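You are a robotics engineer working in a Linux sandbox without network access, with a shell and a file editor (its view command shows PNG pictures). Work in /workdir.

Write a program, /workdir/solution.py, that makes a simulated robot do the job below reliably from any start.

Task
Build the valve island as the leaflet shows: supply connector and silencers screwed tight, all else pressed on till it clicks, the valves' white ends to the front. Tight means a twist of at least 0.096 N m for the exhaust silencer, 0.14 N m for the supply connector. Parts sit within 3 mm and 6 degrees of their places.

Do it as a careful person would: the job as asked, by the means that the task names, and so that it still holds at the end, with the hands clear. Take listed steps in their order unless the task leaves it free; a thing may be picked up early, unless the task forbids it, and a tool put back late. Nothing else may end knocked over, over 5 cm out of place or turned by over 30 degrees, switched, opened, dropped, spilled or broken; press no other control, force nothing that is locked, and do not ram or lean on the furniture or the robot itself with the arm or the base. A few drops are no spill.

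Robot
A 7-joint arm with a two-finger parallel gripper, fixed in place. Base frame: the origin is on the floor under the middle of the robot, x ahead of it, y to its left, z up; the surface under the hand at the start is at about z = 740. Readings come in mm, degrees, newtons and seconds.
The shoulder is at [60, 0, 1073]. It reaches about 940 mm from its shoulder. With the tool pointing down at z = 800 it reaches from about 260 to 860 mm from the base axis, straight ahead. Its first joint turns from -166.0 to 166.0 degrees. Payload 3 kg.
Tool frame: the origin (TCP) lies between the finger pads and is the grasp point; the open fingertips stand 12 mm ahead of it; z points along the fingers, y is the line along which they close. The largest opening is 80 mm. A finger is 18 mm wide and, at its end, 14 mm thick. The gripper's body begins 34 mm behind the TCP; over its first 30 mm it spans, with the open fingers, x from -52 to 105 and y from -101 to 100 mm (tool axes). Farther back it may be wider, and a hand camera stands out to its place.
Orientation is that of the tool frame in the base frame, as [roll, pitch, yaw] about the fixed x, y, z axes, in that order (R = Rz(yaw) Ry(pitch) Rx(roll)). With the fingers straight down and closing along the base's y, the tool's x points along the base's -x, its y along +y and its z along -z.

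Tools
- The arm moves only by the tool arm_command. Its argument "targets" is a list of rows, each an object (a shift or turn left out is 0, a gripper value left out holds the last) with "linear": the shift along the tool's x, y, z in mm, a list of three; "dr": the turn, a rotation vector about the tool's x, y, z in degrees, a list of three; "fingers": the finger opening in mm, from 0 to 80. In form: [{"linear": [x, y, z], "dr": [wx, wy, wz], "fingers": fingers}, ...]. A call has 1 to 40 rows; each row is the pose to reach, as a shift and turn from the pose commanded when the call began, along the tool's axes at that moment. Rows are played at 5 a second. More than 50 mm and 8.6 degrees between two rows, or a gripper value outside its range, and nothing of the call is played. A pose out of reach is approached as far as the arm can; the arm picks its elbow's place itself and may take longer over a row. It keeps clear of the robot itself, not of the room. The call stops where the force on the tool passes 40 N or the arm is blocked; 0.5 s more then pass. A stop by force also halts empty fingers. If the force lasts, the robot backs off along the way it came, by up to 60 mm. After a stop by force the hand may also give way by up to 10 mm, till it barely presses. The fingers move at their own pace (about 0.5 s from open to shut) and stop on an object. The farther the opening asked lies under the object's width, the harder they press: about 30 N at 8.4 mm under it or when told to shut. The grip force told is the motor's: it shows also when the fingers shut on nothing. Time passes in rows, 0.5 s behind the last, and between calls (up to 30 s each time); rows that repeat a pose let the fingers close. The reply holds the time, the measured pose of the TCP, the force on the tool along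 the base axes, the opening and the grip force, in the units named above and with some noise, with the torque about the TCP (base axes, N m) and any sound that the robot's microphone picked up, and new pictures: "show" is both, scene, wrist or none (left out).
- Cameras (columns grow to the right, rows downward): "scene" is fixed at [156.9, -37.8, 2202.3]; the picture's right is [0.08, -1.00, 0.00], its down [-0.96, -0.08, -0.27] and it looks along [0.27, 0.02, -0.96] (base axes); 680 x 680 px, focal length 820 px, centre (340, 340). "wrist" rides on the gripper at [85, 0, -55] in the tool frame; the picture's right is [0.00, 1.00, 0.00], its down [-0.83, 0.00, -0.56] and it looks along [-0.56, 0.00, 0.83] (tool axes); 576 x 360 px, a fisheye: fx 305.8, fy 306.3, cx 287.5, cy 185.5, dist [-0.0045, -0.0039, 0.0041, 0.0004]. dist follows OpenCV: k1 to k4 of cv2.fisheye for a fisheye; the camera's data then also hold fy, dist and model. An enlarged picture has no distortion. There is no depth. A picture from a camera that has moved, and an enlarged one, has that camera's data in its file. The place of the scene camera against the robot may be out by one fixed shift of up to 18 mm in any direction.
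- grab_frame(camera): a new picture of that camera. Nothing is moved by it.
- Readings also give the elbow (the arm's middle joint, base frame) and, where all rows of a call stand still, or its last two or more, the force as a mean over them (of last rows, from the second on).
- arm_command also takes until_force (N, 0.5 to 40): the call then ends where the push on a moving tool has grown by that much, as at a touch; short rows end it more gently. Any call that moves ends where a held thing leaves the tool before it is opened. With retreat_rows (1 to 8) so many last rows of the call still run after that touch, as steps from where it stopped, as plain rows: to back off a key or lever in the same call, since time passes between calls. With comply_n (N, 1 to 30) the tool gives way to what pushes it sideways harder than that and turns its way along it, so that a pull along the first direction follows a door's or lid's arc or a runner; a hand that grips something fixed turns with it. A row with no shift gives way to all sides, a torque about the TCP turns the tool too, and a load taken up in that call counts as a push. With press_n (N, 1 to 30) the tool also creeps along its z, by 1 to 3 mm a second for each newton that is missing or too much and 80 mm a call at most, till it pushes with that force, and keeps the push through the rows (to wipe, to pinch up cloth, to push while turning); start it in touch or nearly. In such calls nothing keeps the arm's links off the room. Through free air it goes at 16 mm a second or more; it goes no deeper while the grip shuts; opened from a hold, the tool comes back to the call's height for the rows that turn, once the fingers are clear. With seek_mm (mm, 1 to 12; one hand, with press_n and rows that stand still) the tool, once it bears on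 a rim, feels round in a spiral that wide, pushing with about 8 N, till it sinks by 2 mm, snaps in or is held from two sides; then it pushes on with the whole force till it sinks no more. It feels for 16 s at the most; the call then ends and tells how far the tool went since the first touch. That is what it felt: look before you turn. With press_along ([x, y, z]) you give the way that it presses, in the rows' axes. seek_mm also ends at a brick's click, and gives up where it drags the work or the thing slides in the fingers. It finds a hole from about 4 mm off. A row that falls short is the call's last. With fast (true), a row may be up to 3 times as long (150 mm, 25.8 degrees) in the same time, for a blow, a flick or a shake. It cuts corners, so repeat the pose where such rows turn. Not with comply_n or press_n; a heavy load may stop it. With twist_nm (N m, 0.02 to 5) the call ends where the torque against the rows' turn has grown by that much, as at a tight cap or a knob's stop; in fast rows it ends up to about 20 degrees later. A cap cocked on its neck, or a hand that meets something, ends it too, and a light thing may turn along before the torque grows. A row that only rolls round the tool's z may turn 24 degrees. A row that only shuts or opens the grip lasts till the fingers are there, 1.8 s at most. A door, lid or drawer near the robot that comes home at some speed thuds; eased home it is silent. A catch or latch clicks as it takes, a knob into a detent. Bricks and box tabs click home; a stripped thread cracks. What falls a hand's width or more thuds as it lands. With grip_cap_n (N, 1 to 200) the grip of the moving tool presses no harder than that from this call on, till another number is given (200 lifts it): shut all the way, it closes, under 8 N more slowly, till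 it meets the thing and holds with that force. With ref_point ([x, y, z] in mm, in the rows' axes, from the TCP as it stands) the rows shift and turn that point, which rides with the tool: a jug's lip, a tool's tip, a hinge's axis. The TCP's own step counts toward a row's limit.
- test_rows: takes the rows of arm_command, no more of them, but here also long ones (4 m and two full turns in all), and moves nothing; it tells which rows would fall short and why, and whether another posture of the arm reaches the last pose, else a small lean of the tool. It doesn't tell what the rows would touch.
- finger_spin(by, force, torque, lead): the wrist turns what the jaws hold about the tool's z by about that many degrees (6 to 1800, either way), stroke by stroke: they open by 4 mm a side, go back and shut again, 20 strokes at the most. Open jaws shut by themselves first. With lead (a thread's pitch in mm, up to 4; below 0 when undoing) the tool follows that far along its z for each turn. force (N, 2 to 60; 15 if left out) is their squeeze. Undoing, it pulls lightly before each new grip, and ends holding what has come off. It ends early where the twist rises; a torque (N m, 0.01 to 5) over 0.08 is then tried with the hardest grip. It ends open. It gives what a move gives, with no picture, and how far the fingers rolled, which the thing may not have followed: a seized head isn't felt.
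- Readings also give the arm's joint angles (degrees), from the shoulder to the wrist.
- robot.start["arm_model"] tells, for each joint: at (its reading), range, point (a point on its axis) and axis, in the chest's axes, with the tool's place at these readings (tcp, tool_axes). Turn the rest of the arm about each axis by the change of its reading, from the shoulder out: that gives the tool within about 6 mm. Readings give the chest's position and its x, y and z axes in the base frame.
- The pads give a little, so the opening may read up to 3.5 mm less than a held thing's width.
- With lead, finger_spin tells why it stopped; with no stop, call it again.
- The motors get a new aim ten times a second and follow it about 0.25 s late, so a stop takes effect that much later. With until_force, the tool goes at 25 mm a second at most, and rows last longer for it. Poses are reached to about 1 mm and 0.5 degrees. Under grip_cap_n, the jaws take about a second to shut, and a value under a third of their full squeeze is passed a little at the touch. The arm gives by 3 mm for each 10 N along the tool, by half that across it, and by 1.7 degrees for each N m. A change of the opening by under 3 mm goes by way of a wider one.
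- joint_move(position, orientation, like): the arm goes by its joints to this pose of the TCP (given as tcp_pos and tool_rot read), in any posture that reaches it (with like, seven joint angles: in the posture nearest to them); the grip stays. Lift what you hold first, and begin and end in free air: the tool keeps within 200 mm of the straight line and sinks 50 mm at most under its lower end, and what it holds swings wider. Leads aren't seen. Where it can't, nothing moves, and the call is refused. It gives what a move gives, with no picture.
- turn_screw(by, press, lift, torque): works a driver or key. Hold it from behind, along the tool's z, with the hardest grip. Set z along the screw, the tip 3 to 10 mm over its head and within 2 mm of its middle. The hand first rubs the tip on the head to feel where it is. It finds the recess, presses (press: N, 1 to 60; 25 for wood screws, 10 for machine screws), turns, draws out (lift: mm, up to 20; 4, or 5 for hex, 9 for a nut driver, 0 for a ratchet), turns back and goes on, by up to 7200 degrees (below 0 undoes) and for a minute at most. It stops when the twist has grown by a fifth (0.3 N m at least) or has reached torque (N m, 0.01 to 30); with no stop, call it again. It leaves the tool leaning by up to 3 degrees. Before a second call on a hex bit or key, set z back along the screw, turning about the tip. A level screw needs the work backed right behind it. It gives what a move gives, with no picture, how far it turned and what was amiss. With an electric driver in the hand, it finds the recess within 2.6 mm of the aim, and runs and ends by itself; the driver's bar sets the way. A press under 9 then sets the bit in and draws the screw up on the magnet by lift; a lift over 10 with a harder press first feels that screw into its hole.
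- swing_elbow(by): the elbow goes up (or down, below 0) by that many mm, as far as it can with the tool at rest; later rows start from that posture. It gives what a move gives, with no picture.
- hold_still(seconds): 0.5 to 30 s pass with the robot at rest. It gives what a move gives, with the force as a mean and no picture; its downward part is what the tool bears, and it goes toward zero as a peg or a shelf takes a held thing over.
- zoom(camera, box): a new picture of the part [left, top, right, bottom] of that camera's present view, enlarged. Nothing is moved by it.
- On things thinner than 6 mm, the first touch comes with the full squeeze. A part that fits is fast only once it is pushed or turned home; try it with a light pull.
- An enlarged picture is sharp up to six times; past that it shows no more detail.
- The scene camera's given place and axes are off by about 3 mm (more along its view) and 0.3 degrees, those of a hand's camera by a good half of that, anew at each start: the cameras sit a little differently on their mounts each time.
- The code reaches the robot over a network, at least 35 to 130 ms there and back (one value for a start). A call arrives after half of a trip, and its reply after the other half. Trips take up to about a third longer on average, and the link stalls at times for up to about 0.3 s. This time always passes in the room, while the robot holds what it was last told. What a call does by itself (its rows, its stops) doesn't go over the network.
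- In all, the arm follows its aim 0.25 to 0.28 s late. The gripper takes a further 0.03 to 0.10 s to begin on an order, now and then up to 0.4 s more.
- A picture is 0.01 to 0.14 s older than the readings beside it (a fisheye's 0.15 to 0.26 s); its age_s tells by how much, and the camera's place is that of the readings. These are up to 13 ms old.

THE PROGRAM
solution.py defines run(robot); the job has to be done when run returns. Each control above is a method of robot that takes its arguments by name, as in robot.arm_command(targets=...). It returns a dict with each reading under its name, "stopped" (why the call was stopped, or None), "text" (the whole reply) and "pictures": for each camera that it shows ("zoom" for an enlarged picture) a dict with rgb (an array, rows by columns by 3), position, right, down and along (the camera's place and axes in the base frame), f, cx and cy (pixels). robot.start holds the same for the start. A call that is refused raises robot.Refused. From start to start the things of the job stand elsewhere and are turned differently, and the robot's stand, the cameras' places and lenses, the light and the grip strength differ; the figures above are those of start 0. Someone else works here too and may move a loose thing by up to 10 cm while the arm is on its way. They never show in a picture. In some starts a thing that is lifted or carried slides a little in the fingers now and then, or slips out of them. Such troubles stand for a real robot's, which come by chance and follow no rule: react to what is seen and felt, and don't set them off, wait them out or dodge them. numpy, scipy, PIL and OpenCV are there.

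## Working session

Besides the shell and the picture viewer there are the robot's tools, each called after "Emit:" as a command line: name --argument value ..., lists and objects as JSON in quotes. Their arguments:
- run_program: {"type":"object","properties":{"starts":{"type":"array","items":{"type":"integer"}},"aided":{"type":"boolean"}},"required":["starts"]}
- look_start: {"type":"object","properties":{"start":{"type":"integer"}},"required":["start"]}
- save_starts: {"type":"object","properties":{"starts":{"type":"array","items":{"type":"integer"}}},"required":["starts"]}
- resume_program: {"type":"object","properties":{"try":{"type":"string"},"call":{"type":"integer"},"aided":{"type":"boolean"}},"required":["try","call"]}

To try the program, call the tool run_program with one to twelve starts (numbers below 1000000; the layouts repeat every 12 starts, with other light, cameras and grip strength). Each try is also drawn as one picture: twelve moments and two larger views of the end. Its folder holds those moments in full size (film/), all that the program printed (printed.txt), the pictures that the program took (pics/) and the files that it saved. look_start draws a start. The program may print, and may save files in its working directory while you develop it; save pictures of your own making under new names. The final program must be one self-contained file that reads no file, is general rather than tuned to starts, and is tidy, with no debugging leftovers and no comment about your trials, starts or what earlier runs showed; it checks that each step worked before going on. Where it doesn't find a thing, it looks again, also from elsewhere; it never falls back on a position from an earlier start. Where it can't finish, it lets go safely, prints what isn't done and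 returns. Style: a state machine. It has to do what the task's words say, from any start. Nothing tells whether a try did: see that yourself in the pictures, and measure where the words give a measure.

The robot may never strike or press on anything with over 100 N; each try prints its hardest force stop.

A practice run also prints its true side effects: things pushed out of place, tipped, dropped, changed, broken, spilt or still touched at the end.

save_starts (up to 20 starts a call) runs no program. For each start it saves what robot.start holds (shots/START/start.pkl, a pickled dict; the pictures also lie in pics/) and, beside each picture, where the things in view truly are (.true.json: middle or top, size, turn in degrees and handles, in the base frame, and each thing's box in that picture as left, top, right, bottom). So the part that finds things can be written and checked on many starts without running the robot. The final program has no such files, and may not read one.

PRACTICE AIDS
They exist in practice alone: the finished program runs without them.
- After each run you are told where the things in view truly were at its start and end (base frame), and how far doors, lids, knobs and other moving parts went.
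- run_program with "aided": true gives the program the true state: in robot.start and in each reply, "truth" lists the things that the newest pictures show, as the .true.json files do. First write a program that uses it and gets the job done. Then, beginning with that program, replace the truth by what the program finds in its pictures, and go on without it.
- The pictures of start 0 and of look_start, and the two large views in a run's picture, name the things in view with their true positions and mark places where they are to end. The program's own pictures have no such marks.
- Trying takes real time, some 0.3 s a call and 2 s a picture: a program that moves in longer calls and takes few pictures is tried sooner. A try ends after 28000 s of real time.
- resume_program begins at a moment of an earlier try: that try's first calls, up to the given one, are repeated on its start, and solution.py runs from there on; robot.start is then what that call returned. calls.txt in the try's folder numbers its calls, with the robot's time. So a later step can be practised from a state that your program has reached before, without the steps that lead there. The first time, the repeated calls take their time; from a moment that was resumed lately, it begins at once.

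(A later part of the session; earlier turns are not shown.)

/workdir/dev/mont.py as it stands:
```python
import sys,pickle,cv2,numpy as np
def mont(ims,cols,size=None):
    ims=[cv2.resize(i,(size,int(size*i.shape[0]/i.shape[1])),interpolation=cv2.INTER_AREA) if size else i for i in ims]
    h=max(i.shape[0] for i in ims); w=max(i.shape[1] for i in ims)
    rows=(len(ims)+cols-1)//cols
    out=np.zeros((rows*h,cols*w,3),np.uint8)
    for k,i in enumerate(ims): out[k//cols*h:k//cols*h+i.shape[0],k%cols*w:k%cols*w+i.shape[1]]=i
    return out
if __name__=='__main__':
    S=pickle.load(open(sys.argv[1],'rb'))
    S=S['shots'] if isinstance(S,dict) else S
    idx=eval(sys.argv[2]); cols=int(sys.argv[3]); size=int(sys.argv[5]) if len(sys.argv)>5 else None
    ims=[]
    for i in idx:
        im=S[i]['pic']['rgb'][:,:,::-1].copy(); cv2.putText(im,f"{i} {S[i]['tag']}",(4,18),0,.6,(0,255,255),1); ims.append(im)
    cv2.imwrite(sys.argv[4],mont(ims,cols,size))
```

```bash
cd /workdir; cat dev/src/80_job.py
```

```text
# ---------------------------------------------------------------- the job

THREAD = 1.5    # the ports' pitch


@dataclass
class Step:
    kind: Kind
    place: str
    foot: tuple             # where the part's foot ends, in the manifold's frame
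    done: bool = False
    tries: int = 0
    thing: Thing = None     # the part that was put there


def leaflet_steps():
    steps = [Step(CONNECTOR, 'the supply port', (0, 122, -10)),
             Step(SILENCER, 'the rear exhaust port', (30, -122, -9)),
             Step(SILENCER, 'the front exhaust port', (-28, -122, -9))]
    for kind, stations, x, z in ((COVER, [3], 0, 0), (SINGLE, [2, 4], 0, 0), (DOUBLE, [1, 5], 0, 0),
                                 (COIL, [1, 2, 4, 5], 40, 0), (FITTING, [1, 2, 4, 5], -41, -10)):
        steps += [Step(kind, f'station {n}', (x, STATIONS[n - 1], z)) for n in stations]
    return steps


class Job:
    """The state machine. Each state is a method that returns the next one."""
    TRIES = 12          # picks and searches that one step may take

    def __init__(self, robot):
        self.robot, self.arm = robot, Arm(robot)
        self.steps = leaflet_steps()
        self.mount, self.table_colour, self.room = MOUNT, None, None
        self.survey_views, self.close_views, self.surveys = [], [], 0
        self.step = self.thing = self.plan = self.held = None
        self.balks = 0      # how often the held part could not be brought where it should go

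    def run(self):
        state, refusals = self.find_manifold, 0
        while state and refusals < 10:
            try:
                state = state()
            except self.robot.Refused as refusal:
                print('A move was refused:', refusal)
                state, refusals = self.recover if self.step else self.find_manifold, refusals + 1
        missing = [f'{step.kind.name} on {step.place}' for step in self.steps if not step.done]
        print('Not done: ' + ', '.join(missing) if missing else 'The valve island is built.')

    # -- looking and moving

    def look(self, point=None, radius=1000.0):
        """An enlarged picture of what lies round the point, or the widest one."""
        point = moved(self.arm.pose @ MOUNT, 200 * UP) if point is None else point
        reply = self.robot.zoom(camera='wrist', box=zoom_box(self.arm.pose, point, radius))
        view = View(reply['pictures']['zoom'], self.arm.pose, self.arm.gap, self.mount)
        return view if self.table_colour is None else view.develop(self.table_colour)

    def travel(self, pose, opening=None):
        """Goes to a pose by a clear way; False if the arm was stopped."""
        poses = [self.arm.pose]
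        for stop in route(self.room, self.arm.pose, pose, max(self.arm.gap, opening or 0), self.held):
            if norm(stop - poses[-1]) > 0.01:
                poses += between(poses[-1], stop, 30 if self.held else 45)
        return self.arm.play(poses[1:] + [pose], opening)

    def overlook(self, point, heading, slope, distance):
        """A wide picture from high up."""
        pose = aimed(point, heading, slope, distance)
        while reach(pose) > REACH - 10 or clearance(hand(pose, 80), self.room.obstacles()) < 25 and reach(pose) > 400:
            pose = drawn_in(pose, 10)
        self.travel(pose, 80)
        return self.look()

    def lower(self, pose, heights, force):
        """Comes down toward a pose in steps, each making good the last one's miss; False at a touch."""
        return all(self.arm.move(shift(*way_out(pose) * height) @ pose, 5, until_force=force) for height in heights)

    def rise(self, by, **options):
        return self.arm.move(shift(*way_out(self.arm.pose) * by) @ self.arm.pose, 12, **options)

    def release(self):
        """Takes the load off, opens the fingers and draws them off the part."""
        if self.arm.force[2] > 2:
            self.rise(0.2 * self.arm.force[2])
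        self.arm.grip(self.plan.release, 3)
        self.held = None
        self.rise(35)

    @property
    def seat(self):
        return self.room.manifold @ shift(*self.step.foot)

    @property
    def gripping(self):
        return -4.5 < self.arm.gap - self.plan.grip.width < 5 + self.plan.grip.skew

    @property
    def in_hand(self):
        return Thing(self.held.kind, self.arm.pose @ self.held.pose)

    @property
    def short(self):
        """How far the held part still stands over its goal."""
        return self.in_hand.pose[2, 3] - self.plan.goal[2, 3]

    # -- getting to know the table

    def find_manifold(self):
        scene, table = self.robot.start['pictures']['scene'], 740.0
        middle = scene['position'] + scene['along'] * (table - scene['position'][2]) / scene['along'][2]
        for side, out in itertools.product((0, 20, -20, 40, -40, 60, -60), (440, 330)):
            heading = bearing(middle - SHOULDER) + side
            self.arm.move(tool_at(moved(shift(*SHOULDER) @ turn(z=heading), [out, 0, -40]), heading, 10), fingers=80)
            manifold = spot_manifold(self.look(), table + DECK)
            if manifold is not None:
                self.room = Room(manifold)
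                return self.survey
        print('The manifold was not found.')
        return None

    def survey(self):
        """Wide pictures of the whole table, each time from other places."""
        manifold, variant = self.room.manifold, self.surveys % 3
        across = np.array([-390, -130, 130, 390] if variant == 0 else [-480, -240, 0, 240, 480])
        rows = [((-130, 19, 330), (110, 29, 360)), ((-230, 12, 330), (50, 14, 330)), ((-170, 22, 360), (170, 26, 380))][variant]
        heading = bearing(manifold[:3, 0]) + (0, 35, -35)[variant]
        self.survey_views = [self.overlook(moved(manifold, [x, y * way, -20]), heading, slope, distance)
                             for (x, slope, distance), way in zip(rows, (1, -1)) for y in across]
        self.surveys += 1
        if self.table_colour is not None:
            return self.take_stock
        self.table_colour = np.median([view.rgb[100:300].reshape(-1, 3) for view in self.survey_views[:4]], (0, 1))
        self.room.find_leaflet([view.develop(self.table_colour) for view in self.survey_views])
        return self.calibrate

    def calibrate(self):
        """Measures the manifold's pose and the camera's mount: by sight from all sides, the height by a light touch."""
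        manifold, views = self.room.manifold, []
        for side, heading, slope in ((-70, 0, 14), (0, 75, 34), (70, 0, 14), (0, 0, 49), (0, -75, 34)):
            pose = aimed(moved(manifold, [0, side, 0]), bearing(manifold[:3, 0]) + heading, slope, 200)
            if clearance(hand(pose, 80), self.room.obstacles()) > 15:
                self.travel(pose, 80)
                views.append(self.look(manifold[:3, 3], 95))
        views += [view for view in self.survey_views if view.sees(manifold[:3, 3])]
        self.mount, manifold, miss = calibrate(views, manifold)
        if miss > 0.7:
            self.table_colour = None
            return self.find_manifold if self.surveys < 3 else None
        touch = tool_at(moved(manifold, [-5, 97, 12]), bearing(manifold[:3, 0]))
        self.travel(shift(z=25) @ touch, 0)
        if not self.lower(touch, (7,), 3) or not self.arm.move(shift(z=-7) @ touch, 0.7, until_force=3):
            self.arm.play([self.arm.pose] * 5, press_n=3)
            height = self.arm.point[2] - 12
            if abs(height - manifold[2, 3]) < 5:
                self.mount, manifold, _ = calibrate(views, shift(z=height - manifold[2, 3]) @ manifold, felt=True)
        self.rise(30)
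        self.room = Room(manifold)
        for view in self.survey_views:
            view.remount(self.mount)
        return self.take_stock

    def take_stock(self):
        room, views = self.room, self.survey_views
        if not room.leaflet and not room.find_leaflet(views) and self.surveys < 3:
            return self.survey
        room.find_trays(views)
        room.loose = room.find_parts(views)
        self.survey_views = []
        return self.next_step

    # -- one part

    def next_step(self):
        arm, room = self.arm, self.room
        while arm.pops:
            point = arm.pops.pop()
            for step in self.steps:
                if step.thing and not step.kind.twist and norm((step.thing.centre - point)[:2]) < 62:
                    step.done = False
        self.step = next((step for step in self.steps if not step.done and step.tries < self.TRIES), None)
        if not self.step:
            return self.inspect
        if arm.twisted:
            heading = bearing(room.manifold[:3, 3] - SHOULDER)
            if self.travel(tool_at(moved(shift(*SHOULDER) @ turn(z=heading), [420, 0, -60]), heading)):
                arm.untwist()
        self.step.tries += 1
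        if self.step.thing:
            return self.feel_top
        things = [thing for thing in room.loose if thing.kind is self.step.kind]
        if not things:
            self.step.tries += 2
            return self.survey
        self.thing = min(things, key=lambda thing: norm(thing.centre - self.seat[:3, 3]) + 400 * thing.failures)
        return self.examine

    def examine(self):
        """Looks at the part closely from two sides, and at what stands round it."""
        room, old = self.room, self.thing
        self.close_views = []
        for pose in viewpoints(room, old):
            self.travel(pose, 80)
            self.close_views.append(self.look(old.centre, 65))
        room.loose.remove(old)
        if not self.close_views:
            return self.next_step
        self.thing = locate(self.close_views, old.kind, old.centre, room.table)
        if min(likeness([view], self.thing) for view in self.close_views) < 0.25 or self.thing.score < SURE \
                or any(norm(self.thing.centre - other.centre) < 11 for other in room.fitted):
            self.thing = old
            return self.search
        self.thing.failures = old.failures
        room.update(self.close_views, self.thing)
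        return self.choose_grip

    def search(self):
        """Looks round the place where a part was lost."""
        point = placed(self.thing.pose, self.thing.centre * [1, 1, 0] + UP * self.room.table)[:3, 3]
        heading = bearing(point - SHOULDER)
        self.room.update([self.overlook(point, heading + side, 20, 300) for side in (-40, 40)])
        return self.next_step

    def choose_grip(self):
        for self.plan in plans(self.room, self.thing, self.seat):
            tools = self.thing.pose @ self.plan.grip.hold, self.plan.goal @ self.plan.grip.hold
            if self.arm.reaches([shift(z=rise) @ tool for tool in tools for rise in (40, 0, 40)]):
                return self.pick
        self.thing.failures += 1
        return self.next_step

    def pick(self):
        arm, room, thing, plan = self.arm, self.room, self.thing, self.plan
        thing.failures += 1
        tool = thing.pose @ plan.grip.hold
        if not self.travel(shift(*way_out(tool) * 40) @ tool, plan.grip.opening):
            return self.recover
        view = self.look(thing.centre, 42)
        if likeness([view], thing) < 0.3:
            return self.examine
        slack = [1, 1, 0.3, 0.3, 0.3, 2 if thing.kind.boxy else 0.01]
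        thing.pose, _ = fit_edges(self.close_views + [view] * 2, thing.kind, thing.pose, slack, (1.5, 0.8))
        if self.lower(thing.pose @ plan.grip.hold, (16, 7, 0), 7):
            arm.grip(0, 3)
            if self.gripping:
                self.held, self.balks = self.feel_hold(), 0
                room.loose.remove(thing)
                return self.carry if self.rise(14, until_force=15) else self.let_go
            arm.grip(plan.grip.opening, 3)
        return self.recover

    def feel_hold(self):
        """The part's pose in the fingers, which have centred and squared it, made exact by a picture."""
        tool, kind = self.arm.pose, self.thing.kind
        held = inv(tool) @ self.thing.pose
        centre = moved(held, kind.centre) * [1, 0, 1]
        if self.plan.grip.skew:
            return Thing(kind, held)
        held = shift(*centre) @ swing(held[:3, :3] @ self.plan.grip.hold[:3, 1], [0, 1, 0]) @ placed(held, 0) @ shift(*-kind.centre)
        view = self.look(moved(tool, centre), 36)
        pose, _ = fit_edges([view], kind, tool @ held, [0.5, 0.1, 0.05, 0.2, 0.3, 0.2], (1.5, 0.8, 0.6), pad_frame(tool))
        return Thing(kind, inv(tool) @ pose)

    def check_hold(self):
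        """Follows a part that has slid in the fingers; False if the plan no longer suits the way it is held."""
        kind, plan = self.held.kind, self.plan
        seen = locate_held(self.look(self.in_hand.centre, 40), self.held)
        if seen is self.held:
            return True
        self.held = seen
        tool = plan.goal @ inv(seen.pose)
        if plan.seated and kind.twist and (angle(tool[:3, 2], -UP) > 2.5 or norm((tool - plan.goal)[:2, 3]) > 1.5):
            return False
        return clearance(hand(tool, max(plan.release, self.arm.gap)), self.room.obstacles(tool[:3, 3])) > 0

    def carry(self):
        above = shift(z=55 if self.plan.seated else 30) @ self.plan.goal @ inv(self.held.pose)
        if not self.travel(above) or not self.gripping or not (self.plan.grip.skew or self.check_hold()):
            return self.recover
        if not self.plan.seated:
            return self.set_down
        return self.screw if self.held.kind.twist else self.press

    def line_up(self):
        """Brings the part down to just over its seat; False if it twice touched something on the way."""
        tool = self.plan.goal @ inv(self.held.pose)
        heights = self.held.kind.entry - self.step.foot[2] + np.array([20, 12, 6, 2])
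        return any(self.gripping and self.lower(tool, heights, 6) for _ in range(2)) and self.gripping

    def sink(self, depth, force):
        """Goes straight down till the part stands this far over its goal or the push has grown to the force."""
        self.arm.move(shift(z=depth) @ self.plan.goal @ inv(self.held.pose), 1.2, until_force=force)

    def feel_in(self, force):
        self.arm.play([self.arm.pose] * 2, press_n=force, seek_mm=3, press_along=(-self.arm.pose[2, :3]).tolist())

    def press(self):
        arm = self.arm
        if not self.line_up():
            return self.recover
        arm.heard = ''
        self.sink(-4, 12)
        if 'snap' not in arm.heard and self.gripping:
            self.feel_in(18)
        if 'snap' not in arm.heard:
            return self.recover
        self.release()
        return self.confirm

    def screw(self):
        arm, kind = self.arm, self.held.kind
        if not self.line_up():
            return self.recover
        self.sink(1, 5)
        if self.short > 7.5:
            self.feel_in(8)
        if self.short > 7.5 or not self.gripping:
            return self.recover
        for _ in range(7):
            arm.note(self.robot.finger_spin(by=360, force=15, torque=kind.twist, lead=THREAD))
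            if arm.stopped:
                break
        if 'torque' not in arm.stopped:
            return self.unscrew
        self.held = None
        arm.grip(self.plan.grip.width + 16)
        self.rise(35)
        return self.confirm

    def unscrew(self):
        """Takes a part out again that did not go home."""
        arm, kind = self.arm, self.step.kind
        self.held = None
        self.travel(self.plan.goal @ shift(z=30) @ self.plan.grip.hold, self.plan.grip.width + 16)
        self.lower(self.plan.goal @ self.plan.grip.hold, (12, 3), 7)
        arm.note(self.robot.finger_spin(by=-1800, force=30, torque=2 * kind.twist, lead=-THREAD))
        arm.grip(self.plan.grip.width + 16)
        self.rise(35)
        self.thing = Thing(kind, shift(z=6) @ self.seat)
        return self.search

    def set_down(self):
        if self.lower(self.plan.goal @ inv(self.held.pose), (14, 6), 4):
            self.sink(-8, 3)
        self.thing = self.in_hand
        self.release()
        self.room.loose.append(self.thing)
        self.step.tries += 1
        return self.examine if self.step.tries < self.TRIES else self.next_step

    # -- after a mishap

    def recover(self):
        """Backs off. A part that is still held goes to a free spot; one that is lost is looked for."""
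        if not self.held:
            self.rise(40)
            return self.next_step
        self.balks += 1
        if not self.gripping or self.balks > 3 or not self.rise(30, until_force=15):
            return self.let_go
        grip = replace(self.plan.grip, cost=0, hold=inv(self.held.pose))
        for rests in ([turn()], ON_A_SIDE):
            for plan in cheapest(relays(self.room, self.in_hand, [grip], rests), 10):
                if self.arm.reaches([shift(z=rise) @ plan.goal @ grip.hold for rise in (40, 0)]):
                    self.plan = plan
                    return self.carry
        return self.let_go

    def let_go(self):
        """Opens the fingers where they are, but not before what they hold rests on something."""
        arm = self.arm
        if self.gripping and arm.force[2] < 2:
            arm.move(shift(z=self.room.table - 8 - self.in_hand.lowest) @ arm.pose, 3, until_force=4)
        self.thing, self.held = self.in_hand, None
        arm.grip(self.plan.grip.width + 6, 3)
        self.rise(40)
        return self.search

    # -- checking

    def seen_seated(self, views, step):
        """Whether the pictures show the step's part in its place."""
        seat = self.room.manifold @ shift(*step.foot)
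        starts = [seat @ turn(z=spin) for spin in ((0, 20, 40) if step.kind.twist else (0,))]
        slack = [1, 1, 1, 1, 1, 8 if step.kind.twist else 1]
        pose, support = max((fit_edges(views, step.kind, start, slack, (2.5, 1.5, 0.8)) for start in starts),
                            key=lambda fit: fit[1])
        score = 0.6 * likeness(views, Thing(step.kind, pose)) + 0.6 * support
        return norm(pose[:3, 3] - seat[:3, 3]) < 2.2 and score > 0.35

    def confirm(self):
        step = self.step
        step.thing = Thing(step.kind, self.seat)
        self.room.fitted.append(step.thing)
        self.arm.grip(60)
        step.done = self.seen_seated([self.look(step.thing.centre, 42)], step)
        return self.next_step

    def feel_top(self):
        """Where there is doubt of a part, presses on it with the shut fingers, which also tells its height."""
        arm, step = self.arm, self.step
        tools = [tool_at(moved(self.seat, [0, 0, step.kind.height + 12]), bearing(self.seat[:3, 0]) + heading)
                 for heading in (0, 90)]
        around = self.room.obstacles(step.thing.centre, step.thing)
        tool = max(tools, key=lambda tool: clearance(hand(shift(z=-2) @ tool, 0), around))
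        self.travel(shift(z=30) @ tool, 0)
        touched = not self.lower(tool, (14, 5), 4) or not arm.move(shift(z=-8) @ tool, 1.2, until_force=3 if step.kind.twist else 12)
        over = arm.point[2] - tool[2, 3]
        self.rise(35)
        step.done = abs(over) < 2.2
        if step.done:
            return self.next_step
        self.room.fitted.remove(step.thing)
        self.thing, step.thing = step.thing, None
        return self.unscrew if touched and step.kind.twist else self.search

    def inspect(self):
        """A last look at the whole island, which leaves the hand clear of it."""
        manifold = self.room.manifold
        self.overlook(manifold[:3, 3], bearing(manifold[:3, 0]), 25, 330)
        return None


def run(robot):
    Job(robot).run()
```

```bash
cd /workdir; cat dev/dbg.py; cat dev/mk.sh; cat dev/m1.py; cat dev/h0.py; cat dev/st.py; cat dev/e9.py; ls dev runs; nproc
```

```text
# ================= development logging
import pickle, time
_S = dict(shots=[], t=0.0, truth=None, state='', job=None)
def _f(a, n=1): return np.round(np.asarray(a, float), n).tolist()
def _log(*a): print(f"{_S['t']:6.0f}", *a)
def _true(kind, point):
    c = [t for t in (_S['truth'] or []) if t['name'] == kind.name]
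    return min(c, key=lambda t: norm(np.array(t['centre']) - point)) if c else None
def _err(th):
    t = _true(th.kind, th.centre)
    if not t: return ''
    sy = th.kind.symmetry
    dy = (bearing(th.pose[:3, 0]) - t['yaw'] - 90 + sy / 2) % sy - sy / 2 if th.kind.boxy else 0
    return f"err{_f(th.centre - t['centre'])} dyaw {dy:.1f} tilt {th.tilt:.1f}/{t['tilt']}"
class _Robot:
    def __init__(s, r): s._r = r; s.start = r.start; s.Refused = r.Refused
    def __getattr__(s, n):
        f = getattr(s._r, n)
        def g(**k):
            rep = f(**k); _S['t'] = rep.get('time_s', _S['t']); j = _S['job']
            if n == 'zoom':
                _S['truth'] = rep.get('truth'); p = dict(rep['pictures']['zoom']); p['rgb'] = cv2.imencode('.png', p['rgb'])[1]
                _S['shots'].append(dict(tag=_S['state'], pic=p, tool=j.arm.pose.copy(), gap=j.arm.gap, truth=rep.get('truth'), t=_S['t'], mount=j.mount,
                    kind=j.step and j.step.kind.name, held=j.held and j.held.pose, thing=j.thing and j.thing.pose, hold=j.plan and j.plan.grip.hold, M=j.room and j.room.manifold, table=j.table_colour))
            elif n == 'test_rows':
                if 'would fall short' in rep: _log('   short:', rep['would fall short'][:90])
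            elif rep.get('stopped') or rep.get('heard') or n == 'finger_spin' or 'seek_mm' in k or 'press_n' in k or n == 'joint_move':
                _log('   >', n[:4], {a: b for a, b in k.items() if a not in ('targets', 'press_along')}, '|', (rep.get('stopped') or '')[:110], '|', rep.get('heard', ''), '| p', rep['tcp_pos'], 'F', rep['wrist_force'], 'T', rep['torque'], 'gap', rep['finger_gap'], rep.get('fingers rolled', ''))
            return rep
        return g
def _wrap(name, after=None, state=True):
    f = getattr(Job, name)
    def g(j, *a, **k):
        if state: _S['state'] = name
        c = time.process_time(); r = f(j, *a, **k)
        extra = after(j, r, *a) if after else ''
        if extra is not None: _log(name, '->', getattr(r, '__name__', r if isinstance(r, bool) else ''), f'({time.process_time() - c:.1f}s #{len(_S["shots"])})', extra)
        return r
    g.__name__ = name
    setattr(Job, name, g)
def _inM(j, p): return _f(moved(inv(j.room.manifold), p))
def _off(j):
    e = inv(j.plan.goal) @ j.arm.pose @ j.held.pose; M = j.room.manifold[:3, :3].T @ j.plan.goal[:3, :3]
    return f"off {_f(M @ e[:3, 3], 2)} rot {_f(M @ rotvec(e))} F {_f(j.arm.force)} gap {j.arm.gap}"
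def _heldtxt(j, th):
    return f"held c{_f(th.centre, 2)} r{_f(rotvec(th.pose @ j.plan.grip.hold))} s{th.score:.2f}"
for _n in ('find_manifold', 'survey', 'search', 'pick', 'carry', 'press', 'screw', 'set_down', 'let_go', 'recover', 'unscrew', 'feel_top', 'inspect'): _wrap(_n)
_wrap('calibrate', lambda j, r: f"M {_f(j.room.manifold[:3, 3], 2)} {bearing(j.room.manifold[:3, 0]):.2f} mount {_f((inv(MOUNT) @ j.mount)[:3, 3], 2)}")
_wrap('take_stock', lambda j, r: ' '.join(f"{t.kind.name[:4]}{t.score:.2f}" for t in j.room.loose) + f" n={len(j.room.loose)}")
_wrap('next_step', lambda j, r: j.step and f"=== {j.step.kind.name} {j.step.place} try {j.step.tries} J{_f(j.arm.joints, 0)}")
_wrap('confirm', lambda j, r: f"done {j.step.done} {_err(j.step.thing)}")
_wrap('examine', lambda j, r: f"{_inM(j, j.thing.centre)} tilt {j.thing.tilt:.0f} s{j.thing.score:.2f} {_err(j.thing)} loose {len(j.room.loose)}")
def _plan(j, r):
    p = j.plan
    if r.__name__ != 'pick': return ''
    a, b = j.thing.pose @ p.grip.hold, p.goal @ p.grip.hold
    return f"cost {p.cost:.1f} seated {p.seated} w {p.grip.width} open {p.grip.opening} rel {p.release} at {_f(p.grip.hold[:3, 3])} lean {angle(p.grip.hold[:3, 2], -UP):.0f} roll {roll(a):.0f}/{roll(b):.0f} reach {reach(a):.0f}/{reach(b):.0f}"
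_wrap('choose_grip', _plan)
def _slide(j):
    t = _true(j.held.kind, j.in_hand.centre)
    return f"true-in-tool {_f(moved(inv(j.arm.pose), t['centre']))} tilt {t['tilt']}" if t else ''
def _fh(j, r):
    _S['h0'] = r; h = j.held; j.held = r; t = _slide(j); j.held = h
    return f"{_heldtxt(j, r)} {t} gap {j.arm.gap}"
_wrap('feel_hold', _fh, False)
_wrap('check_hold', lambda j, r: f"{'same' if j.held is _S['h0'] else 'SLID'} {_heldtxt(j, j.held)} {_slide(j)} ownTilt {j.in_hand.tilt:.0f} gap {j.arm.gap}", False)
for _n in ('line_up', 'sink', 'feel_in'): _wrap(_n, lambda j, r, *a: _off(j), False)
def run(robot):
    t0 = time.time(); j = Job(_Robot(robot)); _S['job'] = j
    try: j.run()
    finally:
        pickle.dump(_S['shots'], open('shots.pkl', 'wb'))
        print('\n' * 3 + ' ' * 1400); print('real', round(time.time() - t0), 'sim', round(_S['t']), 'done', sum(s.done for s in j.steps), 'tries', [s.tries for s in j.steps])
cd /workdir; cat dev/src/*.py dev/dbg.py $@ > solution.py; python3 -c "import solution"
exec(open('/workdir/dev/h0.py').read())
import glob
res={}
f=lambda c:' none' if c is None else f'{c:5.2f}'
for d in sorted(glob.glob('/workdir/runs/014_*')):
    run=d.split('/')[-1]; S=shots(run)
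    for i,x in enumerate(S):
        if x['tag']=='pick' and S[i-1]['tag']=='examine' and KN[x['kind']].mark:
            k=KN[x['kind']]; vs=[sview(S[i-2]),sview(S[i-1])]; th=Thing(k,x['thing'])
            t=min([t for t in x['truth'] if t['name']==k.name],key=lambda t:norm(t['centre']-th.centre))
            cs=[mark_contrast(vs,tw) for tw in th.twins]
            if th.tilt>30 or t['tilt']>30: print(run,i,k.name,round(th.tilt),t['tilt'],*map(f,cs))
            else: res.setdefault(k.name,[]).append(cs)
    _C.clear()
for k,v in res.items():
    for j in range(len(v[0])): print(k,j,' '.join(f(c) for c in sorted((c[j] for c in v if c[j] is not None))[:14]),'max',f(max((c[j] for c in v if c[j] is not None),default=None)),'unseen',sum(c[j] is None for c in v))
for run,idx in (('013_start37',(62,66,70)),('013_start40',(56,60,64))):
    S=shots(run)
    for i in idx:
        vs=[sview(S[i]),sview(S[i+1])]; t=[t for t in S[i]['truth'] if t['name']==COVER.name][0]
        th=locate(vs,COVER,np.array(t['centre']),S[i]['M'][2,3]-30)
        print(run,i,t['tilt'],round(th.tilt),*[f(mark_contrast(vs,tw)) for tw in th.twins])
exec(open('/workdir/dev/base.py').read())
KN={k.name:k for k in KINDS}
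_C={}
def shots(run):
    if run not in _C: _C[run]=pickle.load(open(f'/workdir/runs/{run}/shots.pkl','rb'))
    return _C[run]
def sview(x):
    p=dict(x['pic']); p['rgb']=cv2.imdecode(p['rgb'],cv2.IMREAD_COLOR)
    v=View(p,x['tool'],x['gap'],x['mount'])
    return v.develop(x['table']) if x['table'] is not None else v
import sys,re,glob
for d in sorted(glob.glob(f'/workdir/runs/{sys.argv[1]}_start*')):
    out=[];cur=None
    for l in open(d+'/printed.txt'):
        m=re.search(r'next_step -> (\w+).*=== (\w+) (\w+) (.*) try (\d+)',l)
        if m:
            nm=m[3][:4] if m[3]!='valve' else m[2][:3]
            cur=nm+m[4][-1]
            if m[1]=='feel_top': out.append('^'+cur)
            else: out.append('\n  '+cur if m[5]!='1' else '\n  '+cur)
            continue
        m=re.search(r'choose_grip -> pick.*seated (\w+) w (\S+) open \S+ rel (\S+) at \[(.*)\] lean (\d+)',l)
        if m: out.append(f"[{'' if m[1]=='True' else 'RELAY '}w{m[2]} r{m[3][:4]} {m[4].replace(' ','')} l{m[5]}]")
        if '| pop' in l or 'pop |' in l or 'pop,' in l: out.append('POP'+l.split()[0])
        if 'SLID' in l: out.append('SLID'+l.split()[0])
        if 'seek_mm' in l: out.append('seek'+('+' if 'snap' in l else '-'))
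        if 'done False' in l: out.append('NOTSEEN')
        m=re.search(r' (recover|let_go|search|unscrew|survey) ->',l)
        if m: out.append(m[1]+l.split()[0])
        if out and out[-1].startswith('^') and '| snap' in l: out[-1]+='!'
    txt=' '.join(out).split('\n')
    keep=[t.strip() for t in txt if re.search(sys.argv[2] if len(sys.argv)>2 else r'POP|SLID|seek|NOT|recov|let_go|search|unscr|RELAY|\^',t)]
    print(d.split('/')[-1]); print('   '+'\n   '.join(keep))

def run(robot):
    import random
    j = Job(_Robot(robot)); _S['job'] = j; R = j.robot; arm = j.arm
    j.steps = [Step(COIL, f'station {n}', (40, STATIONS[n - 1], 0)) for n in (1, 2, 4, 5)]
    COIL.faces = COIL.faces[:1]; Job.TRIES = 4
    def rows(*f, **o):
        t = _S['t']; r = arm.note(R.arm_command(targets=[dict(fingers=x) for x in f], **o)); return round(_S['t'] - t, 2), r['finger_gap'], r['grasp_force'], r.get('heard', '')
    V = dict(
        ramp=lambda: [rows(9.5, 12.7, 15.9, 19.1, 19.1)],
        two=lambda: [rows(15.8, 15.8), rows(19.0, 19.0)],
        wide=lambda: [rows(arm.gap + 3.3, arm.gap + 3.3)],
        jump=lambda: [rows(0, 19.1, 19.1)],
        moving=lambda: [(arm.play([shift(z=0.1*k)@arm.pose for k in (1,2,3)], 19.1), arm.gap, arm.heard[-3:])],
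        fine=lambda: [rows(*np.arange(9, 19.1, 0.5).tolist())],
        twowide=lambda: [rows(15.8, 15.8), rows(20.7, 20.7)])
    random.seed(str(robot.start['tcp_pos']) + str(robot.start['wrist_force']))
    def release():
        if arm.force[2] > 2: j.rise(0.2 * arm.force[2])
        if j.plan.seated and j.plan.release < 21:
            names = list(V); random.shuffle(names); arm.heard = ''
            for n in names:
                out = V[n](); _log('VAR', n, out, _off(j))
                if 'pop' in str(out): break
                if n != names[-1]:
                    out = rows(0, 0, 0, grip_cap_n=200)
                    if 'pop' in str(out): _log('VAR regrip', out); rows(20.5); break
        else:
            arm.grip(j.plan.release, 3)
        j.held = None; j.rise(35, grip_cap_n=200)
    j.release = release
    try:
        j.run()
    finally:
        print('\n' * 3 + ' ' * 1400)
dev:
an1.py
base.py
c1.py
c10.py
c11.py
c12.py
c2.py
c3.py
c4.py
c5.py
c6.py
c7.py
c8.py
c9.py
cal.pkl
cal1.py
cal2.py
cal4.pkl
dbg.py
e1.py
e2.py
e3.py
e4.py
e5.py
e6.py
e7.py
e8.py
e9.py
h0.py
h1.py
h2.py
h3.py
h4.py
h5.py
h6.py
h7.py
h8.py
lg.sh
lib0.py
m1.py
mk.sh
mont.py
ov.py
rooms.pkl
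src
st.py
w1.py

runs:
002_start4
003_start4
004_start4
005_start4
006_start4
007_start0
007_start6
008_start12
008_start13
008_start14
008_start15
008_start16
008_start17
008_start18
008_start19
008_start20
008_start21
008_start22
008_start23
009_start12
010_start24
010_start33
011_start33
012_start36
012_start38
013_start37
013_start39
013_start40
014_start48
014_start49
014_start50
014_start51
014_start52
014_start53
014_start54
014_start55
014_start56
014_start57
014_start58
014_start59
015_start49
015_start50
015_start52
015_start53
015_start54
015_start59
016_start49
016_start50
016_start53
016_start59
016_start61
016_start62
016_start65
016_start71
2
```

```bash
cd /workdir; cat dev/c10.py dev/c11.py dev/base.py dev/lg.sh; ls runs/014_start48 | head -30; ls runs/014_start48/pics | wc -l
```

```text
exec(open('/workdir/dev/base.py').read())
if not os.path.exists('dev/rooms.pkl'):
    out={}
    for s in range(12,24):
        V,M,D=views(s); V=V[5:13]
        tab=np.median(np.concatenate([v.rgb[100:300].reshape(-1,3) for v in V[:4]]),0)
        for v in V: v.develop(tab)
        R=Room(M); R.find_leaflet(V); R.find_trays(V); L=R.find_parts(V)
        out[s]=(M,R.leaflet,R.trays,[(t.kind.name,t.pose) for t in L])
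    pickle.dump(out,open('dev/rooms.pkl','wb'))
RO=pickle.load(open('dev/rooms.pkl','rb')); KN={k.name:k for k in KINDS}
def room(s):
    M,l,t,L=RO[s]; R=Room(M); R.leaflet,R.trays=l,t; R.loose=[Thing(KN[n],p) for n,p in L]; return R,M
if __name__=='__main__':
  for s in eval(sys.argv[1]):
    R,M=room(s); out=[]
    for st in leaflet_steps():
        seat=M@shift(*st.foot); th=min((t for t in R.loose if t.kind is st.kind),key=lambda t:norm(t.centre-seat[:3,3]))
        p=next(plans(R,th,seat),None)
        if p is None:
            H=[(g.cost,g.hold,g.width) for g in grips(th,True)]; ob=R.obstacles(th.centre,th)
            rows=sorted(((round(clearance(hand(th.pose@h,w+7),ob),1),round(reach(th.pose@h)),round(roll(th.pose@h)),w,round(angle((th.pose@h)[:3,2],-UP))) for c,h,w in H if reach(th.pose@h)<725),reverse=True)
            print(s,st.kind.name,moved(inv(M),th.centre).round(),'r',round(norm((th.centre-SHOULDER)[:2])),'yaw',round(wrap(bearing(th.pose[:3,0])-bearing(th.centre-SHOULDER))),'tilt',round(th.tilt),len(H),rows[:5],len(R.free_spots(th)))
        elif not p.seated or p.cost>12: out.append(f"{st.kind.name[:4]}:{'D' if p.seated else 'R'} c{p.cost:.0f} l{angle(p.grip.hold[:3,2],-UP):.0f} w{p.grip.width}/{p.grip.opening}/{p.release} at{p.grip.hold[:3,3].round()} k{p.grip.skew:.0f} s{angle((th.pose@p.grip.hold)[:3,2],-UP):.0f} r{reach(th.pose@p.grip.hold):.0f}")
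        R.loose.remove(th); R.fitted.append(Thing(st.kind,seat))
    if len(sys.argv)>2: print(s,' | '.join(out))
exec(open('/workdir/dev/c10.py').read().split("if __name__")[0])
for s in eval(sys.argv[1]):
  for k in (CONNECTOR,SILENCER,FITTING,COIL,COVER,SINGLE):
    st=next(t for t in leaflet_steps() if t.kind is k); line=[]
    for name,rest in (('x90',turn(x=90)),('y90',turn(y=90)),('y-90',turn(y=-90)),('inv',turn(x=180))):
      if not k.boxy and name[0]=='y': continue
      out=[]
      for yaw in (70,200):
        R,M=room(s); seat=M@shift(*st.foot); pose=M@shift(-150,-200,0)@turn(z=yaw)@rest; pose=shift(z=R.table-Thing(k,pose).lowest)@pose
        R.loose=[t for t in R.loose if norm(t.centre-pose[:3,3])>90]; seq=''
        for n in range(4):
            th=Thing(k,pose); p=next(plans(R,th,seat),None)
            if p is None: seq+='X'; break
            if p.seated: seq+='S'; break
            seq+='u' if p.goal[2,2]>0.9 else 'l'; 
            if n==0: seq+=f"{angle((pose@p.grip.hold)[:3,2],-UP):.0f}c{p.cost:.0f}"
            pose=p.goal
        out.append(seq)
      line.append(name+':'+','.join(out))
    print(s,k.name[:6],' '.join(line))
import glob,pickle,os,sys,time
for f in sorted(glob.glob('/workdir/dev/src/*.py')):
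    exec(compile(open(f).read(),f,'exec'))
sys.path.insert(0,'/workdir/dev')
from mont import mont
TRUE_M={0:(586,-10,0),1:(586,40,0),2:(492,478,45),3:(527.5,442.7,45),4:(586,-10,0),5:(586,-60,0),6:(456.7,442.7,45),7:(527.5,442.7,45),8:(492,407.4,45),9:(562.8,407.4,45),10:(492,478,45),11:(421.3,478,45)}
def trueM(s):
    x,y,a=TRUE_M[s%12]; return shift(x,y,770)@turn(z=a)
def load(s,run='008'):
    return pickle.load(open(f'/workdir/runs/{run}_start{s}/shots.pkl','rb'))
CAL=pickle.load(open('/workdir/dev/cal.pkl','rb'))
def views(s):
    D=load(s); mount,M=CAL[s]
    return [View(x['pic'],x['tool'],x['gap'],mount) for x in D['shots']],M,D
def tpose(t):
    return shift(*t['centre'])@turn(z=t['yaw']+90)@shift(z=-t['size'][2]/2)
def draw(im,v,kind,pose,k=1,off=(0,0),col=(0,255,255)):
    eye=moved(inv(pose),v.eye)
    for sd in kind.pieces:
        e=sd.edges; f=((eye-e[:,:1])*e[:,2:]).sum(2)>0
        p=e[f[:,0]!=f[:,1],0]
        for o in kind.pieces:
            if o is not sd: p=p[~o.hides(p,eye)]
        for q in (v.project(moved(pose,p))+0.5-off)*k-0.5:
            cv2.circle(im,tuple(np.round(q).astype(int)),1 if k>2 else 0,col,-1)
def crop(v,P,r=32,size=400):
    c=v.project(P); h=int(r*v.focus/v.depth(P)); off=np.round(c).astype(int)-h
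    A=cv2.copyMakeBorder(v.rgb,600,600,600,600,cv2.BORDER_CONSTANT)
    im=A[off[1]+600:off[1]+600+2*h,off[0]+600:off[0]+600+2*h,::-1]
    k=size/(2*h)
    return cv2.resize(im,(size,size),interpolation=cv2.INTER_CUBIC),k,off
# usage: lg.sh run from to
awk -v a=$2 -v b=$3 '$1+0>=a && $1+0<=b' runs/$1/printed.txt | grep -v '^ *$' | sed 's/stopped in row/row/; s/the force on the tool changed by as much as was aske*d*/touch/; s/, /,/g; s/  */ /g; s/ -> /->/' | uniq -f1 | cut -c1-${4:-230}
calls.txt
film
film.png
pics
printed.txt
shots.pkl
solution.py
288
```

```bash
cd /workdir; sed -i "s/t=min(\[t for t in x\['truth'\] if t\['name'\]==k.name\],key=lambda t:norm(t\['centre'\]-th.centre))/t=min([t for t in x['truth'] if t['name']==k.name],key=lambda t:norm(t['centre']-th.centre),default=dict(tilt=-1))/" dev/m1.py; time python3 dev/m1.py
```

```text
014_start55 105 solenoid coil 90 90  none  none
014_start55 110 solenoid coil 0 180  0.03  none
blanking cover 0  max  none unseen 13
blanking cover 1  max  none unseen 13
blanking cover 2 -0.00 -0.00 -0.00  0.00  0.00  0.00  0.00  0.00  0.00  0.00  0.00  0.01  0.01 max  0.01 unseen 0
blanking cover 3  0.03 max  0.03 unseen 12
single valve 0  0.51  0.52  0.53  0.53  0.53  0.53  0.53  0.54  0.54  0.54  0.54  0.54  0.54  0.54 max  0.56 unseen 0
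single valve 1  max  none unseen 26
double valve 0  0.96  0.98  0.98  0.99  0.99  1.00  1.00  1.00  1.01  1.01  1.01  1.02  1.02  1.02 max  1.09 unseen 0
double valve 1  max  none unseen 24
solenoid coil 0 -0.02  0.03  1.23  1.28  1.29  1.36  1.37  1.37  1.44  1.44  1.46  1.46  1.48  1.48 max  1.63 unseen 0
solenoid coil 1  max  none unseen 55
013_start37 62 0 0  none  none  0.00  none
013_start37 66 90 0  none  none  0.02  none
013_start37 70 180 4  none  none  1.55  none
013_start40 56 0 0  none  none  0.00  none
013_start40 60 90 0  none  none  0.00  none
013_start40 64 180 0  none  none  1.61  none
real	0m13.122s
user	0m12.408s
sys	0m0.432s
```

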